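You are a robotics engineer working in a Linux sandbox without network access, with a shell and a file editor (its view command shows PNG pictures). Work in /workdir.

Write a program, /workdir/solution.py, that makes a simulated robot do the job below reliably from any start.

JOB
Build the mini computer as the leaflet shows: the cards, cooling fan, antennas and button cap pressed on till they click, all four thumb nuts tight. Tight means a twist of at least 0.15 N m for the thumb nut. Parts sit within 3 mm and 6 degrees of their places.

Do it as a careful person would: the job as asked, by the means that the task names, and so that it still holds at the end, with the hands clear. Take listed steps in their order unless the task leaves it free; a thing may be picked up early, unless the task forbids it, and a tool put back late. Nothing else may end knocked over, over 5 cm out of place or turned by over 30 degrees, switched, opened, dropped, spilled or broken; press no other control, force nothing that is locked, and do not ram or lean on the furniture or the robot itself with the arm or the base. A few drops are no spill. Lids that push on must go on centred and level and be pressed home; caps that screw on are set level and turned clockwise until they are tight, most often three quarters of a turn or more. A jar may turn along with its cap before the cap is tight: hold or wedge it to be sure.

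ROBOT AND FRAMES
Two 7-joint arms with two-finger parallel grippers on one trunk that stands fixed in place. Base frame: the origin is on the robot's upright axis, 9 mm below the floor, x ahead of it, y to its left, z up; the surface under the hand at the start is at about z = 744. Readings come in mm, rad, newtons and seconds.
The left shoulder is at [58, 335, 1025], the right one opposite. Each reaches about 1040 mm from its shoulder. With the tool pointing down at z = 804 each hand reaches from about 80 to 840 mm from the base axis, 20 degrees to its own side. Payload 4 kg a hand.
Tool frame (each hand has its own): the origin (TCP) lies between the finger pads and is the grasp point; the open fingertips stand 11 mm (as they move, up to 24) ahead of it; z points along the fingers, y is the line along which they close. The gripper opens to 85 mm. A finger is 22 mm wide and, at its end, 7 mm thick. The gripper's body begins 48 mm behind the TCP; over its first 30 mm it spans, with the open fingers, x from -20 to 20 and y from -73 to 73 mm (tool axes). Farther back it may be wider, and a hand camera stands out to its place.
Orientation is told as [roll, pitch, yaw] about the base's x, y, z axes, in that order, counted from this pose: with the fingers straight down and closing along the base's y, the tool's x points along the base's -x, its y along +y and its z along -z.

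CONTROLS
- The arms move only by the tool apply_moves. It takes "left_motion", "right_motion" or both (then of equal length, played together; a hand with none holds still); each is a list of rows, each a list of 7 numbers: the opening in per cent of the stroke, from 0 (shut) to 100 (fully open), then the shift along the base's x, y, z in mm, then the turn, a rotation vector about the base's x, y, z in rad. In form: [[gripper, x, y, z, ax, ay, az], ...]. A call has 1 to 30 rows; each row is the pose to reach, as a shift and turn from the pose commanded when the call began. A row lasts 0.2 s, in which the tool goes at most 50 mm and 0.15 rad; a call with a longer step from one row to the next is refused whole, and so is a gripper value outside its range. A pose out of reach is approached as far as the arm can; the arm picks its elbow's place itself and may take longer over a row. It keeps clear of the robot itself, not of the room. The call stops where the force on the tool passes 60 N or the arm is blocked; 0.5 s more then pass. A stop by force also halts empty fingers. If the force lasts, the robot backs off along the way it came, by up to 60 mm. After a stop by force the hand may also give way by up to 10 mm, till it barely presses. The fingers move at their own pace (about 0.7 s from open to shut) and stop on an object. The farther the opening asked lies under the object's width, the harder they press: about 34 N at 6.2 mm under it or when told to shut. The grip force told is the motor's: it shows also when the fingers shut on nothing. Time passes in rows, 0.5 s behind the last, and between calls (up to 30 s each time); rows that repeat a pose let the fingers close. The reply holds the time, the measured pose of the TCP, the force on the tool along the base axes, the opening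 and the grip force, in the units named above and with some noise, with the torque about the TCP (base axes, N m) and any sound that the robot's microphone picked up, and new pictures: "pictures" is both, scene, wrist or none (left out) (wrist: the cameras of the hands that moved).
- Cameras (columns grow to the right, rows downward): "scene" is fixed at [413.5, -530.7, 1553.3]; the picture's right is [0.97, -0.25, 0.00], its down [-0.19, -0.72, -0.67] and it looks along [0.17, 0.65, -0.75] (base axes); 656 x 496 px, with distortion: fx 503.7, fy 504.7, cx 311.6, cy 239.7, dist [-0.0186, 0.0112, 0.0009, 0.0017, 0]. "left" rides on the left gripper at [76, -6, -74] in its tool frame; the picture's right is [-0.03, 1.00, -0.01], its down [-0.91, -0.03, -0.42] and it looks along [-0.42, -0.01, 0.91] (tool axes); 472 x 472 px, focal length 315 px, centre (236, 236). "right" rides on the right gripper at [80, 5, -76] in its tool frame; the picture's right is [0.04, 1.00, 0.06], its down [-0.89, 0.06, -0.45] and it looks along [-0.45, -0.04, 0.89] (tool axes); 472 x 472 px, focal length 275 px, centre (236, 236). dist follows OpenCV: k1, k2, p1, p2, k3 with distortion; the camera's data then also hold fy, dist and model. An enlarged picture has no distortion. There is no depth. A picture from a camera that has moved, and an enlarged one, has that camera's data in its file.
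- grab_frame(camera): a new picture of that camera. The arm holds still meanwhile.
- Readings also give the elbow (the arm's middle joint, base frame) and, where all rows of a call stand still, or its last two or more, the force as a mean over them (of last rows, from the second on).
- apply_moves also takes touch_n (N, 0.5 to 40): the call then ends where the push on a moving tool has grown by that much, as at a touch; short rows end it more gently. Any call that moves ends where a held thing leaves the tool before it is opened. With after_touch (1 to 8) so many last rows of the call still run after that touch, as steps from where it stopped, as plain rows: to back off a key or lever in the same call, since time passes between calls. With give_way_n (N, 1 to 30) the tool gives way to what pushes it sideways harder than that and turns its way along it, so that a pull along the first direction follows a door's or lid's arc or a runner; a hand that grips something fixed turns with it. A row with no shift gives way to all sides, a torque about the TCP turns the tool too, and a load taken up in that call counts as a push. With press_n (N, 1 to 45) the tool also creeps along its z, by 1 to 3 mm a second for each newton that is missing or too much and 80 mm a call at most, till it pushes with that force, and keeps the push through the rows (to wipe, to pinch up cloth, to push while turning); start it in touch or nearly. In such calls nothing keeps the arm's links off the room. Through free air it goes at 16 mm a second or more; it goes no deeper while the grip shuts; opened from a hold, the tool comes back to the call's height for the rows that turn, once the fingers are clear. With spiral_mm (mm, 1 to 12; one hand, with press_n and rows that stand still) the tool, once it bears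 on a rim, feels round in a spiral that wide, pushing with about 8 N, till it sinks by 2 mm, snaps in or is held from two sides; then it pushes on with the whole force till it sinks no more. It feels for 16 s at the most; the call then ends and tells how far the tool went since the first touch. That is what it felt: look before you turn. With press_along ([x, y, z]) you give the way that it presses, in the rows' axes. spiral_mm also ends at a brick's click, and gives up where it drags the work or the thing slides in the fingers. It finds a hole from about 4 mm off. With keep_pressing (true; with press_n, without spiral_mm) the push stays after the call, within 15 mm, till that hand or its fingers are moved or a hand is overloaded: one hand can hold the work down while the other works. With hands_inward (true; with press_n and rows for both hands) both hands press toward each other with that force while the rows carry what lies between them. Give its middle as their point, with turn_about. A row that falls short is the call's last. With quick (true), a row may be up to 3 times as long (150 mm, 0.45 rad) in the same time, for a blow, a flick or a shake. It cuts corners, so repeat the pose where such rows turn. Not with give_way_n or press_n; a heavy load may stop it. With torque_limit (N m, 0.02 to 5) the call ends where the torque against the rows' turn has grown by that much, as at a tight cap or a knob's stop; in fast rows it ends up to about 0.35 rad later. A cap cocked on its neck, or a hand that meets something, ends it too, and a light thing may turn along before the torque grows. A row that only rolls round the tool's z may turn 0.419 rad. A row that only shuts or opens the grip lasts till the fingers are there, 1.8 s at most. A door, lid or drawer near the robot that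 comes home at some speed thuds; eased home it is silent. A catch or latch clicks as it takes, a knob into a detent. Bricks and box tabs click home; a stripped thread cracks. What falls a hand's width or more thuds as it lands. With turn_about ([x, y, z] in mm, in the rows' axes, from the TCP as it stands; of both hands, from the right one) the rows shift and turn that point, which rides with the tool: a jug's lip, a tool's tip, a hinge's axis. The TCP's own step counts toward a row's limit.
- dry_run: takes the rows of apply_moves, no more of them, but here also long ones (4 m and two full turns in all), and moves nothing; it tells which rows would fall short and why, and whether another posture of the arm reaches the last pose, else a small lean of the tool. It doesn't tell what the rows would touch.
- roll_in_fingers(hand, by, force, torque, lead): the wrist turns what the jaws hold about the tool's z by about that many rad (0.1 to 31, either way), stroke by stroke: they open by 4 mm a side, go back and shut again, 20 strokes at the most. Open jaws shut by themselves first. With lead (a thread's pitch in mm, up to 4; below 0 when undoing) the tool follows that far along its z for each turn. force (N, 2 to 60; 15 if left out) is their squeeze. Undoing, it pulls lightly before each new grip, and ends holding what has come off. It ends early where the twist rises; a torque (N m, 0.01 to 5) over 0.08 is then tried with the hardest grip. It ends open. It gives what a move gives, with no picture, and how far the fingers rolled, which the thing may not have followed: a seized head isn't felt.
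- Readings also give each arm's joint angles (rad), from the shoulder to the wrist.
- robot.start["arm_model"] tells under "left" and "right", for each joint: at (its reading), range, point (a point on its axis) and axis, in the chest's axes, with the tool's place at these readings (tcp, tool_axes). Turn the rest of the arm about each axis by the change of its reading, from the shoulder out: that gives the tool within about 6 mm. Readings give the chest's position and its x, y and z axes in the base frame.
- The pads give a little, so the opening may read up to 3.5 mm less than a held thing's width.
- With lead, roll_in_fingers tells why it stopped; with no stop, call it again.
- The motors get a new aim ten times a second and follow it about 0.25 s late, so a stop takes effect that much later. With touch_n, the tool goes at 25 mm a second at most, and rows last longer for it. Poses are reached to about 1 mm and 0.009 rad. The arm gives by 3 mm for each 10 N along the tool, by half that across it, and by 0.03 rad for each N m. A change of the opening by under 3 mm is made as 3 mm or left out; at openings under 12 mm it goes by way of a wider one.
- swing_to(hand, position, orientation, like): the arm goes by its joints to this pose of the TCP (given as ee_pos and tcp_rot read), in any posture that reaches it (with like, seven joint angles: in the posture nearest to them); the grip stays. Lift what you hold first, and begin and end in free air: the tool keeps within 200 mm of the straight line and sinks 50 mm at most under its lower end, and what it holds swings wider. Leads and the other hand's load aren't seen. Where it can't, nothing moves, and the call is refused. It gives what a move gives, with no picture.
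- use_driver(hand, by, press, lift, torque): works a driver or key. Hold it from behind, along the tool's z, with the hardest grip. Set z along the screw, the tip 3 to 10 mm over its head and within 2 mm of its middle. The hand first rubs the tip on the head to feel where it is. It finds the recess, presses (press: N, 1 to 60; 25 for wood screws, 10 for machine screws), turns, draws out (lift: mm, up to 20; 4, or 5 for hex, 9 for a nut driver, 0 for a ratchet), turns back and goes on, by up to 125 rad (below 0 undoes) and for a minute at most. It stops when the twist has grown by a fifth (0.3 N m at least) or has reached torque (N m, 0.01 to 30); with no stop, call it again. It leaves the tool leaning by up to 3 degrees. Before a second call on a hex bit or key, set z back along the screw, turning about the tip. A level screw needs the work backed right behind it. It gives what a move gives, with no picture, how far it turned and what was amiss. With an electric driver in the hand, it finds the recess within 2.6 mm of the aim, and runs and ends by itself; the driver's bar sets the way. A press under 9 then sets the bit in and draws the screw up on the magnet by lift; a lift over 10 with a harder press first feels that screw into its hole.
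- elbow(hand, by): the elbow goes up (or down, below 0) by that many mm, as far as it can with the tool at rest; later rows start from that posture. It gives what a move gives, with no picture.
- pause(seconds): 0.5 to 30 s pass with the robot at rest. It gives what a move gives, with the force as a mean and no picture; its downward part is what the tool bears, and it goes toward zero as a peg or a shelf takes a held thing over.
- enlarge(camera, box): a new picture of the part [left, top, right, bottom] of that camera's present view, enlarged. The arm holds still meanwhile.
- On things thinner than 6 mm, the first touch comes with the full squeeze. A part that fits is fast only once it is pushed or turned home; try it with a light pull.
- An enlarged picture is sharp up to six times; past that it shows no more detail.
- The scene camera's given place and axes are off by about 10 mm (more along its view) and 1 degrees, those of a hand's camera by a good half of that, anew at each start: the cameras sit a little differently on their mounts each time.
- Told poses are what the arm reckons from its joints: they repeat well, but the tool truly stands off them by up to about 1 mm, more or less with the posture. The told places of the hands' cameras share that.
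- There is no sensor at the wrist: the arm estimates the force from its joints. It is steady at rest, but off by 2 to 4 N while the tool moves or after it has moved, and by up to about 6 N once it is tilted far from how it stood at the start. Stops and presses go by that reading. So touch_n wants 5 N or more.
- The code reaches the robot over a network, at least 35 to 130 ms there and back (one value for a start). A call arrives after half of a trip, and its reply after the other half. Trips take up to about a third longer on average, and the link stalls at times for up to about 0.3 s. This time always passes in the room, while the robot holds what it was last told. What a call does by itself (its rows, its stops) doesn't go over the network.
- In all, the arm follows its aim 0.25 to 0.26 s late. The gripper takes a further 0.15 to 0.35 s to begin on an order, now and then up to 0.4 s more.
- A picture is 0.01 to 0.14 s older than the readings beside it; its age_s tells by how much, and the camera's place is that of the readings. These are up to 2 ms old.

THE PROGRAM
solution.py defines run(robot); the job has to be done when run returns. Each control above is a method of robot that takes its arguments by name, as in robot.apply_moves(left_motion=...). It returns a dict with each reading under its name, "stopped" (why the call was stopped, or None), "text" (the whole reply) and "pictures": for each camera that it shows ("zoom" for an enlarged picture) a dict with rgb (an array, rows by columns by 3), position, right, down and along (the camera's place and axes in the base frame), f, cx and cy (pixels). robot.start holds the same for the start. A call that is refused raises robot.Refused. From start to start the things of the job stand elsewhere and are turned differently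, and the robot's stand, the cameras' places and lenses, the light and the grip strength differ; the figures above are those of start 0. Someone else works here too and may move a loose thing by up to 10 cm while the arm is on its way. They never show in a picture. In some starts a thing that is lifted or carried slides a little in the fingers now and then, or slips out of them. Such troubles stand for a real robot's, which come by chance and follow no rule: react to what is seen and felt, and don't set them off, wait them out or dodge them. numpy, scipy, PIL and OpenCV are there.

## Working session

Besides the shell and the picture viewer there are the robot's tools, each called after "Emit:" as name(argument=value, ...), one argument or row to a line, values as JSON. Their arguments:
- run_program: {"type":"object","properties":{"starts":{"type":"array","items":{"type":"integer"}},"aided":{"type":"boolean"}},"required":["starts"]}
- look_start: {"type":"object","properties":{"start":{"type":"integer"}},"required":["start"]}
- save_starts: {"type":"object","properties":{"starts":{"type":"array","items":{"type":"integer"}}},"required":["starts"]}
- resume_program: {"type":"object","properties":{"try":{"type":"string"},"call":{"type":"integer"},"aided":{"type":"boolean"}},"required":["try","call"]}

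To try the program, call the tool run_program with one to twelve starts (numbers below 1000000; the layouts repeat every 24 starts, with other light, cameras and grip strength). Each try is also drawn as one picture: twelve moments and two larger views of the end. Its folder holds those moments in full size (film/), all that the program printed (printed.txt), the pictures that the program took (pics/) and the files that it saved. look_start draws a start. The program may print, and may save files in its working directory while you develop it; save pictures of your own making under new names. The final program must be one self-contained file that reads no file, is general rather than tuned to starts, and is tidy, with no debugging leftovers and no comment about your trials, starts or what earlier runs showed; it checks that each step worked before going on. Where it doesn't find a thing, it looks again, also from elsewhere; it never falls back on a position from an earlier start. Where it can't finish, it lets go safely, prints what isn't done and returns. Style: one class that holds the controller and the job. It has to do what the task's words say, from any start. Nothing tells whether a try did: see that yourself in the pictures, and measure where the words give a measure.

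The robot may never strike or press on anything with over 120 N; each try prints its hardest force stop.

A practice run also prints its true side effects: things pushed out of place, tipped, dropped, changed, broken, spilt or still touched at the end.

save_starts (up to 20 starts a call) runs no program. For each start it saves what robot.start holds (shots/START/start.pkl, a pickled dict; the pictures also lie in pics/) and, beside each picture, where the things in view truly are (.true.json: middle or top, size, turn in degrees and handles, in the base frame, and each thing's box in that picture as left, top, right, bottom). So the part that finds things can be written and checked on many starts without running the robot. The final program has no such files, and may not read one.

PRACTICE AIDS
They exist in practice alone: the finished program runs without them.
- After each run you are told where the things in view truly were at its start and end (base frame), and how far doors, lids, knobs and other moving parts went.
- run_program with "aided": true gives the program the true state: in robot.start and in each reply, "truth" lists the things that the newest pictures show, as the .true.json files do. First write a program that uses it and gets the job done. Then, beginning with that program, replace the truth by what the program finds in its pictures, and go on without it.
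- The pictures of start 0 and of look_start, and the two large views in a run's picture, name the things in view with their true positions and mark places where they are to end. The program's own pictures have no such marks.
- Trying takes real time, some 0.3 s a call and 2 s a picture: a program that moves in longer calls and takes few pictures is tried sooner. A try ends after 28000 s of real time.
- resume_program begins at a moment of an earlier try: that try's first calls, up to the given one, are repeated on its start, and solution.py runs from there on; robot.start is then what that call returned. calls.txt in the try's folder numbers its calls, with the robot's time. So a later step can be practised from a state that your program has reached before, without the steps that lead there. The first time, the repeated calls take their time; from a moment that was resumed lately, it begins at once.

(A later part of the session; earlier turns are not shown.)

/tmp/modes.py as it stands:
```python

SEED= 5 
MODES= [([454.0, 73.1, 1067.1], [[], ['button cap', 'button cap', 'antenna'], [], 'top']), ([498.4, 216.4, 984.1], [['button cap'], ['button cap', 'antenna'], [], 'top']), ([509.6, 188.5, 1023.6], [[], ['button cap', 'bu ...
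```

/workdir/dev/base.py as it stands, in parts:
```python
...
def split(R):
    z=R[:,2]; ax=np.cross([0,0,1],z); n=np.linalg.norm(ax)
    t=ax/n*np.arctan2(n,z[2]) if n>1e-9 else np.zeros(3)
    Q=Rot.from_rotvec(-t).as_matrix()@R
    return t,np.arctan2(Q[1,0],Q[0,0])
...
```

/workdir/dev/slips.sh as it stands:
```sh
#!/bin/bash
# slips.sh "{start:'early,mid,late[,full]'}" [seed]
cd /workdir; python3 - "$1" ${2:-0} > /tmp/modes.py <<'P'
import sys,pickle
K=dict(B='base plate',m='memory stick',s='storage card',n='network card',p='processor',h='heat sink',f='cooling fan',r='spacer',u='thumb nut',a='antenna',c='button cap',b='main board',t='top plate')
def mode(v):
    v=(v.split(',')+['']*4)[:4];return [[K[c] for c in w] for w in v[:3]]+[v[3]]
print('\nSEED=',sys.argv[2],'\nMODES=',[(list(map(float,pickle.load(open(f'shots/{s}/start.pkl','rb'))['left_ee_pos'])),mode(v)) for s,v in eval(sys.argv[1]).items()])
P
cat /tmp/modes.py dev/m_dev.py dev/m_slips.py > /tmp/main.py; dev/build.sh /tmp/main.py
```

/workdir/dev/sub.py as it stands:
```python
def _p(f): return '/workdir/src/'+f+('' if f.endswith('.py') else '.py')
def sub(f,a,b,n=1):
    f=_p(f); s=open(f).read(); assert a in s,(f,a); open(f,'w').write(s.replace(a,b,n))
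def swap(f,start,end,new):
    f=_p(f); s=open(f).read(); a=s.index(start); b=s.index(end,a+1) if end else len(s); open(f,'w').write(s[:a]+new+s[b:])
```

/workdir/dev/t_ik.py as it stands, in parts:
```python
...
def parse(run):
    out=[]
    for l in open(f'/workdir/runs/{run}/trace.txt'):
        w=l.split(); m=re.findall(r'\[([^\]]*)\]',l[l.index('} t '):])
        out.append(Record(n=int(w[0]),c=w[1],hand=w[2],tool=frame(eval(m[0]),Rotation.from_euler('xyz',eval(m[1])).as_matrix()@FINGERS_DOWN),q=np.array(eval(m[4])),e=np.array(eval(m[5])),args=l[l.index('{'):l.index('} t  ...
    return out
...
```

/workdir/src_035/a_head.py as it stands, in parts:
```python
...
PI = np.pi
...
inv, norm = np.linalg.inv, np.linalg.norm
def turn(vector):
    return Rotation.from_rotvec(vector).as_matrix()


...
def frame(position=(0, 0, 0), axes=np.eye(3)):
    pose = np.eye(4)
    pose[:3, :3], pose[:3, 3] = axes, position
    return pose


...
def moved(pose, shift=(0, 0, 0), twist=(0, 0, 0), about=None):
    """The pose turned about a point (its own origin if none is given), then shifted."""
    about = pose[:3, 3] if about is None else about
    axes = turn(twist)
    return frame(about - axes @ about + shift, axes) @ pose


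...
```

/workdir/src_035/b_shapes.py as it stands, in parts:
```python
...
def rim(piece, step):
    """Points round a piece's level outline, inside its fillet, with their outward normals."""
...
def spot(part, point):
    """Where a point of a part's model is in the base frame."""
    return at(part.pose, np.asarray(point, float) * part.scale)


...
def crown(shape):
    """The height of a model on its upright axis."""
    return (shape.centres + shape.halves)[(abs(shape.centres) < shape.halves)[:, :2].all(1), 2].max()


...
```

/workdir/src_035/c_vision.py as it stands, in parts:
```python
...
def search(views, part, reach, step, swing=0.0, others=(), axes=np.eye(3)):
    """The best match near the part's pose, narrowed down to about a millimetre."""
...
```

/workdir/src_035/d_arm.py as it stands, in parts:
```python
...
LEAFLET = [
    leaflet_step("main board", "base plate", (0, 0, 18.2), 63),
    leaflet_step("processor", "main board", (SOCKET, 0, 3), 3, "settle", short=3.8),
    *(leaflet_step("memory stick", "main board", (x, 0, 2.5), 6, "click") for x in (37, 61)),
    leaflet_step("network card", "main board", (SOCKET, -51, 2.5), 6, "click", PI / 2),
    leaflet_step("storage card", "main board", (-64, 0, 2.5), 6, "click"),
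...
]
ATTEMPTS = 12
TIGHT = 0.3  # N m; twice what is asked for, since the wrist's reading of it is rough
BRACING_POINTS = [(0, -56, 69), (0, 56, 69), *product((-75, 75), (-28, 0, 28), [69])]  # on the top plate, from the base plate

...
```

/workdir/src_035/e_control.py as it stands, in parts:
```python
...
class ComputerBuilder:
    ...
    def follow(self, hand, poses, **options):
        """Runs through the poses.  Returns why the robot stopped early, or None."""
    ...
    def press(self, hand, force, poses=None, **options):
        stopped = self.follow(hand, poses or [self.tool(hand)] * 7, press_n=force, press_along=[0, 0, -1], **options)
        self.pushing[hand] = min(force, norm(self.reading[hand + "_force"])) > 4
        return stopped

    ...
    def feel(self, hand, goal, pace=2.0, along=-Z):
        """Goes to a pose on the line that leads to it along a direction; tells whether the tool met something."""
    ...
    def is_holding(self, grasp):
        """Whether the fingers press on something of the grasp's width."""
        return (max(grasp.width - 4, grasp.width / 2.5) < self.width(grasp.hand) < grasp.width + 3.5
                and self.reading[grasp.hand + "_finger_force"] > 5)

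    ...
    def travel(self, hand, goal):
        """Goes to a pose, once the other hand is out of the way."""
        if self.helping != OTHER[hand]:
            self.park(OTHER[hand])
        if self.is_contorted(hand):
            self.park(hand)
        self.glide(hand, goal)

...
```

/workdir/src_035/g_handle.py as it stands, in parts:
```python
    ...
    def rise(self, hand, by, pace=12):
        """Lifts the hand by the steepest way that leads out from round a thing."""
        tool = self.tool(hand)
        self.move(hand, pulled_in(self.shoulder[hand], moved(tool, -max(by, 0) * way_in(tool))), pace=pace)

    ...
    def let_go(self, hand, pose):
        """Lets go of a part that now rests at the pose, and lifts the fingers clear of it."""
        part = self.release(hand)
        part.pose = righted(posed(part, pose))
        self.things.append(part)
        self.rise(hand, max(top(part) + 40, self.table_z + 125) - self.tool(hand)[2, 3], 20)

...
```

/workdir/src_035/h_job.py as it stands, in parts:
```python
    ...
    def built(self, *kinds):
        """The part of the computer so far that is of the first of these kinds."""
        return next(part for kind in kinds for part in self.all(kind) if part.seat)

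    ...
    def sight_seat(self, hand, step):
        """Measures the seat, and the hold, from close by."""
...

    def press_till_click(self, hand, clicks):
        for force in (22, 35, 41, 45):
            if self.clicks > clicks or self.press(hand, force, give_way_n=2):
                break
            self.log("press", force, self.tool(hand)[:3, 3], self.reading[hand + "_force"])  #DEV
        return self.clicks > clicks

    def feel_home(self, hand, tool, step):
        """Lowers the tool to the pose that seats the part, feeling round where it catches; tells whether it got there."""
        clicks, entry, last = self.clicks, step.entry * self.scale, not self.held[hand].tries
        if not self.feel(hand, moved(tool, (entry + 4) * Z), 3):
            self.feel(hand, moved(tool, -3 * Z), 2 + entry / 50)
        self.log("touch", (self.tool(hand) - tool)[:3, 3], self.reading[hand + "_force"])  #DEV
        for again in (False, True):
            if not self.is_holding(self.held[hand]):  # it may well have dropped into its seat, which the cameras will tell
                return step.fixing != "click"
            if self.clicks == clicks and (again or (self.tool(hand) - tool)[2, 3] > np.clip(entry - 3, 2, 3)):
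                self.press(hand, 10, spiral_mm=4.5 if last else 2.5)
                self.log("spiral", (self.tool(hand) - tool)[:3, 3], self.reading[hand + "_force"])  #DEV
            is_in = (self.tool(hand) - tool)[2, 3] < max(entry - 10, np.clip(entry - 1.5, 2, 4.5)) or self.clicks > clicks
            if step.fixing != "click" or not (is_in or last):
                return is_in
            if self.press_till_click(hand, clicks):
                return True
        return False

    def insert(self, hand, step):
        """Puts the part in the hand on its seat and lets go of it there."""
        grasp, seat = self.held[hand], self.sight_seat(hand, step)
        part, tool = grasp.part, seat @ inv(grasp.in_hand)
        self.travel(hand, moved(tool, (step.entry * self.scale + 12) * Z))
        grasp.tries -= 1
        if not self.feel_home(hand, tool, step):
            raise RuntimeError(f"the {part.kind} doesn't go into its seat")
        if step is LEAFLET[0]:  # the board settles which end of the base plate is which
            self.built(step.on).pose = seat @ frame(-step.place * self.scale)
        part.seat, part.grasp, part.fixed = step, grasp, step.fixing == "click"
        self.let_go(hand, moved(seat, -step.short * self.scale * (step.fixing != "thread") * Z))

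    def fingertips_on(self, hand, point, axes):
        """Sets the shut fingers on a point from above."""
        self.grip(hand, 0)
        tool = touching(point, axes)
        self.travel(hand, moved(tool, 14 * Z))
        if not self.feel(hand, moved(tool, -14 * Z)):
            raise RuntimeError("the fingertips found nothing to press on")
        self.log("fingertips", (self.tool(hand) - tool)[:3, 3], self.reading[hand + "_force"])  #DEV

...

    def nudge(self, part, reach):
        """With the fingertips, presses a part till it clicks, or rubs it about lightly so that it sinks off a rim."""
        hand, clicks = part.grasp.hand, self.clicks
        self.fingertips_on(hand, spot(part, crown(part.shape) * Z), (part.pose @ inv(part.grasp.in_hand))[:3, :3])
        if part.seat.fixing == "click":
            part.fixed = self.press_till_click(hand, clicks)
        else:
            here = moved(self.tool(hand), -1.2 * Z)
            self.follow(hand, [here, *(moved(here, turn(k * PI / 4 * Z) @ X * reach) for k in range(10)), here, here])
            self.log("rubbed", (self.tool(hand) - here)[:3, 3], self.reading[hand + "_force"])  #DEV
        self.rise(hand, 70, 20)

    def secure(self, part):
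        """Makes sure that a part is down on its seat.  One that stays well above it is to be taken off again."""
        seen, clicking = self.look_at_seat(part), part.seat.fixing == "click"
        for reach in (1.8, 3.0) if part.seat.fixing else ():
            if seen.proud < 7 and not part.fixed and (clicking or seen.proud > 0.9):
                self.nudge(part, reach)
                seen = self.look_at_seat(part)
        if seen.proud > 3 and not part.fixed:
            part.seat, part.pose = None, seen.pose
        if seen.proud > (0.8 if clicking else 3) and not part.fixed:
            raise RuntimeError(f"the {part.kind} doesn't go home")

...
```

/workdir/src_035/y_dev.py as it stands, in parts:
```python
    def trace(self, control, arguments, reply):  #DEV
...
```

View /workdir/view/a.png

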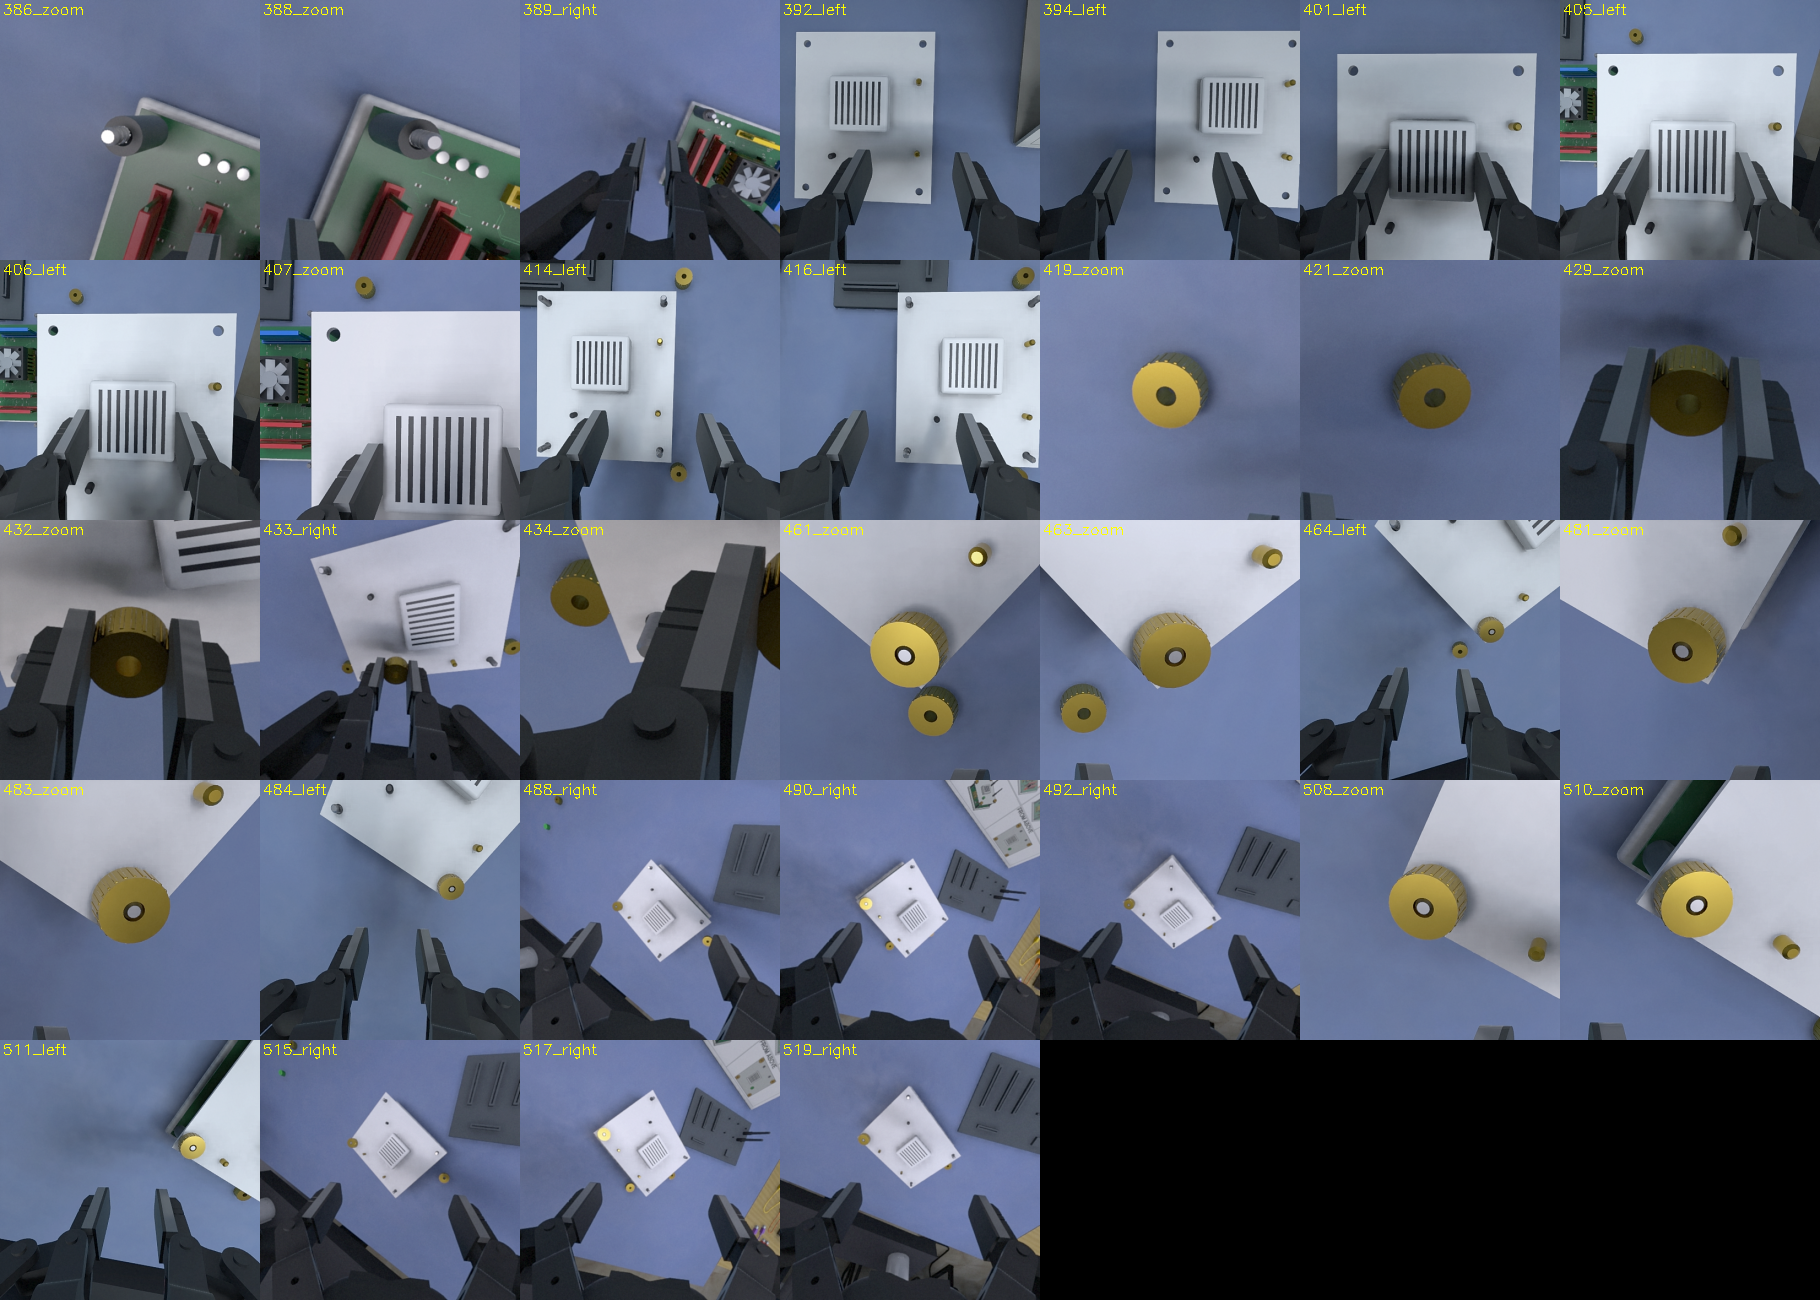

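```bash
cd /workdir; grep -h "] roll_in_fingers" runs/0[12]*/log.txt | sed 's/^\[[^]]*\] roll_in_fingers//; s/hardest press of base, trunk or arm so far: [0-9]* N\( | \)\?//; s/stops so far: [0-9]*\(, the hardest at [0-9]* N\)\?\( | \)\?//; s/-\?[0-9][0-9.]*/N/g' | sort | uniq -c | sort -rn | cut -c1-420 | head -24
```

```text
    194  fingers rolled: N | strokes: N
     35  fingers rolled: N | strokes: N | stopped: the twist at the wrist rose to the torque asked for
      1  fingers rolled: N | strokes: N | stopped: it turns too hard, or the strokes slip, at about N N m
```

```bash
cd /workdir/dev; cat > e.py <<'E'
from sub import *
swap('h_job','    def feel_home','    def fingertips_on','''    def feel_home(self, hand, tool, step):
        """Lowers the tool to the pose that seats the part, feeling round where it catches; tells whether the part is in."""
        clicks, entry, last = self.clicks, step.entry * self.scale, not self.held[hand].tries
        if not self.feel(hand, moved(tool, (entry + 4) * Z), 3):
            self.feel(hand, moved(tool, -3 * Z), 2 + entry / 50)
        self.log("touch", (self.tool(hand) - tool)[:3, 3], self.reading[hand + "_force"])  #DEV
        for again in (False, True):
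            if not self.is_holding(self.held[hand]):  # it may well have dropped into its seat, which the cameras will tell
                return step.fixing != "click"
            if self.clicks == clicks and (again or (self.tool(hand) - tool)[2, 3] > np.clip(entry - 3, 2, 3)):
                self.press(hand, 10, spiral_mm=4.5 if last else 2.5)
                self.log("spiral", (self.tool(hand) - tool)[:3, 3], self.reading[hand + "_force"])  #DEV
            height = (self.tool(hand) - tool)[2, 3]
            is_in = height < max(entry - 10, np.clip(entry - 1.5, 2, 4.5)) or self.clicks > clicks
            if step.fixing != "click" or not (is_in or last):
                return is_in
            if self.press_till_click(hand, clicks):
                return True
            if not again and -2 < height < 2.7 and (self.tool(hand) - tool)[2, 3] < height - SLIDING:
                return True  # the part rests on its catch, which is stiffer than the grip
        return False

    def insert(self, hand, step):
        """Puts the part in the hand on its seat and lets go of it there."""
        grasp, seat, clicks = self.held[hand], self.sight_seat(hand, step), self.clicks
        part, tool = grasp.part, seat @ inv(grasp.in_hand)
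        self.travel(hand, moved(tool, (step.entry * self.scale + 12) * Z))
        grasp.tries -= 1
        if not self.feel_home(hand, tool, step):
            raise RuntimeError(f"the {part.kind} doesn't go into its seat")
        if step is LEAFLET[0]:  # the board settles which end of the base plate is which
            self.built(step.on).pose = seat @ frame(-step.place * self.scale)
        part.seat, part.grasp, part.fixed = step, grasp, step.fixing == "click" and self.clicks > clicks
        self.let_go(hand, moved(seat, -step.short * self.scale * (step.fixing != "thread") * Z))
        if step.fixing == "click" and not part.fixed:
            self.click_home(part)
            if not part.fixed:
                part.seat = None
                raise RuntimeError(f"the {part.kind} doesn't click")

''')
swap('h_job','    def press_till_click','    def feel_home','''    def press_till_click(self, hand, clicks):
        """Presses harder and harder, as long as the fingers don't slide down the part."""
        floor = self.tool(hand)[2, 3] - 2 * SLIDING
        for force in (22, 35, 41, 45):
            if self.clicks > clicks or self.tool(hand)[2, 3] < floor or self.press(hand, force, give_way_n=2):
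                break
            self.log("press", force, self.tool(hand)[:3, 3], self.reading[hand + "_force"])  #DEV
        return self.clicks > clicks

''')
swap('h_job','    def nudge','    def secure','''    def fingertips_atop(self, part):
        self.fingertips_on(part.grasp.hand, spot(part, crown(part.shape) * Z), (part.pose @ inv(part.grasp.in_hand))[:3, :3])

    def click_home(self, part):
        """Presses a part with the fingertips till it clicks."""
        clicks = self.clicks
        self.fingertips_atop(part)
        part.fixed = self.press_till_click(part.grasp.hand, clicks)
        self.rise(part.grasp.hand, 70, 20)

    def rub_home(self, part, reach):
        """Rubs a part about lightly with the fingertips, so that it sinks off a rim."""
        self.fingertips_atop(part)
        hand, here = part.grasp.hand, moved(self.tool(part.grasp.hand), -1.2 * Z)
        self.follow(hand, [here, *(moved(here, turn(k * PI / 4 * Z) @ X * reach) for k in range(10)), here, here])
        self.log("rubbed", (self.tool(hand) - here)[:3, 3], self.reading[hand + "_force"])  #DEV
        self.rise(hand, 70, 20)

''')
sub('h_job','''                self.nudge(part, reach)
''','''                if clicking:
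                    self.click_home(part)
                else:
                    self.rub_home(part, reach)
''')
sub('d_arm','ATTEMPTS = 12\n','ATTEMPTS = 12\nSLIDING = 2.2  # a hand that sinks farther than this while it presses is sliding down what it holds\n')
E
python3 e.py; cd ..; python3 - <<'E'
import re,glob,numpy as np,collections
# sink between touch/spiral and last press, by kind
R=collections.defaultdict(list)
for f in sorted(glob.glob('runs/02[5-9]*/trace.txt')):
    log=open(f.replace('trace','log')).read().split('\n');kind={};k=None
    T={}
    for l in open(f):
        m=re.match(r'(\d+) (\w+) \w+ (\{.*?\}) t [\d.]+ \[([^\]]*)\].* w ([\d.]+) ([\d.]+)',l)
        if m:T[int(m[1])]=(float(m[4].split(',')[2]),m[3],'snap' in l,float(m[6]))
    for l in log:
        m=re.match(r'\[(\d+) v\S+ (.*)',l)
        if not m: continue
        n=int(m[1])
        if m[2].startswith('=====') and 'again' not in l:k=m[2][6:]
        if m[2].startswith('touch') and n+1 in T and "'press_n': 22" in T[n+1][1]:
            h=float(re.findall(r'-?[\d.]+(?:e-?\d+)?',m[2].split(']')[0])[2]);j=n+1
            while j+1 in T and re.search("'press_n': (35|41|45)",T[j+1][1]):j+=1
            R[k].append((h,T[n][0]-T[j][0],j-n,T[j][2],T[n][3]))
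for k,v in R.items():
    v=np.array(v);g=v[v[:,3]>0];print(k,len(g),'h',np.percentile(g[:,0],[0,5,50,95,100]).round(1),'sink',np.percentile(g[:,1],[0,50,95,100]).round(1),'steps',np.bincount(g[:,2].astype(int)),'grip',g[:,4].min(),'| noclick',v[v[:,3]==0][:,:2].round(1).tolist()[:12])
E
```

```text
memory stick 51 h [-0.9 -0.5  0.9  2.   2.4] sink [0.4 1.1 1.4 3.1] steps [ 0 43  7  1] grip 28.2 | noclick [[-2.6, 1.9], [-2.7, 2.2], [-2.5, 0.9], [-2.1, 1.4], [-3.1, 0.9], [-2.9, 1.9]]
network card 28 h [-0.1  0.2  1.3  2.2  2.6] sink [1.  1.2 2.8 3.9] steps [ 0  3 24  1] grip 28.1 | noclick [[0.7, 1.9], [-2.8, 6.2], [1.1, 8.1], [-3.1, 5.7]]
cooling fan 25 h [-2.7 -1.5  0.6  2.3  2.4] sink [0.7 1.4 2.2 4.8] steps [ 0  9 16] grip 30.9 | noclick [[-0.8, 0.8], [-1.2, 0.7], [-1.5, 0.7], [-1.6, 1.0], [-0.8, 0.6], [-1.0, 1.6], [-1.0, 1.4], [-1.1, 1.1], [-1.0, 0.6], [-0.8, 0.6], [-1.1, 0.8]]
button cap 25 h [0.  0.4 1.2 2.1 2.4] sink [0.8 1.4 2.1 4.4] steps [ 0 11 13  1] grip 30.9 | noclick []
antenna 42 h [-2.9 -0.3  1.2  2.6  2.9] sink [0.8 1.4 3.5 7.8] steps [ 0 15 24  3] grip 31.0 | noclick []
storage card 14 h [-2.6 -0.9  0.9  2.1  2.2] sink [0.9 1.2 1.4 1.5] steps [0 8 5 1] grip 48.4 | noclick []
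```

Emit:
save_starts(
  starts=[360,362,364,366,368,370,373],
)

```text
shots/360: start.pkl, pics/000_scene.true.json, pics/000_right.true.json, pics/000_left.true.json
shots/362: start.pkl, pics/000_scene.true.json, pics/000_right.true.json, pics/000_left.true.json
shots/364: start.pkl, pics/000_scene.true.json, pics/000_right.true.json, pics/000_left.true.json
shots/366: start.pkl, pics/000_scene.true.json, pics/000_right.true.json, pics/000_left.true.json
shots/368: start.pkl, pics/000_scene.true.json, pics/000_right.true.json, pics/000_left.true.json
shots/370: start.pkl, pics/000_scene.true.json, pics/000_right.true.json, pics/000_left.true.json
shots/373: start.pkl, pics/000_scene.true.json, pics/000_right.true.json, pics/000_left.true.json
```

```bash
cd /workdir; cat >> dev/m_dev.py <<'E'
    if 'weak' in flags:
        pt=C.press_till_click
        C.press_till_click=lambda self,hand,clicks: True if b.held[hand] and not b.attempt else pt(b,hand,clicks)
E
dev/slips.sh "{s:',,,weakfull' for s in (360,362,364,366,368,370,373)}" 0; python3 -c "import ast;ast.parse(open('solution.py').read())"; tail -8 solution.py | cut -c1-150; cd dev; timeout 500 python3 dry.py 025_start0 2>&1 | tail -5 | cut -c1-200
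```

```text
2126 solution.py
        def pb(self):
            for t in b.all('top plate'): t.seat,t.fixed=[s for s in LEAFLET if s.kind=='top plate'][0],True
        C.place_base=pb
    if 'weak' in flags:
        pt=C.press_till_click
        C.press_till_click=lambda self,hand,clicks: True if b.held[hand] and not b.attempt else pt(b,hand,clicks)
def run(robot):
    b=ComputerBuilder(robot);devmode(b,robot.start['left_ee_pos']);b.build()
The computer is built.
025_start0 25.501100778579712
```

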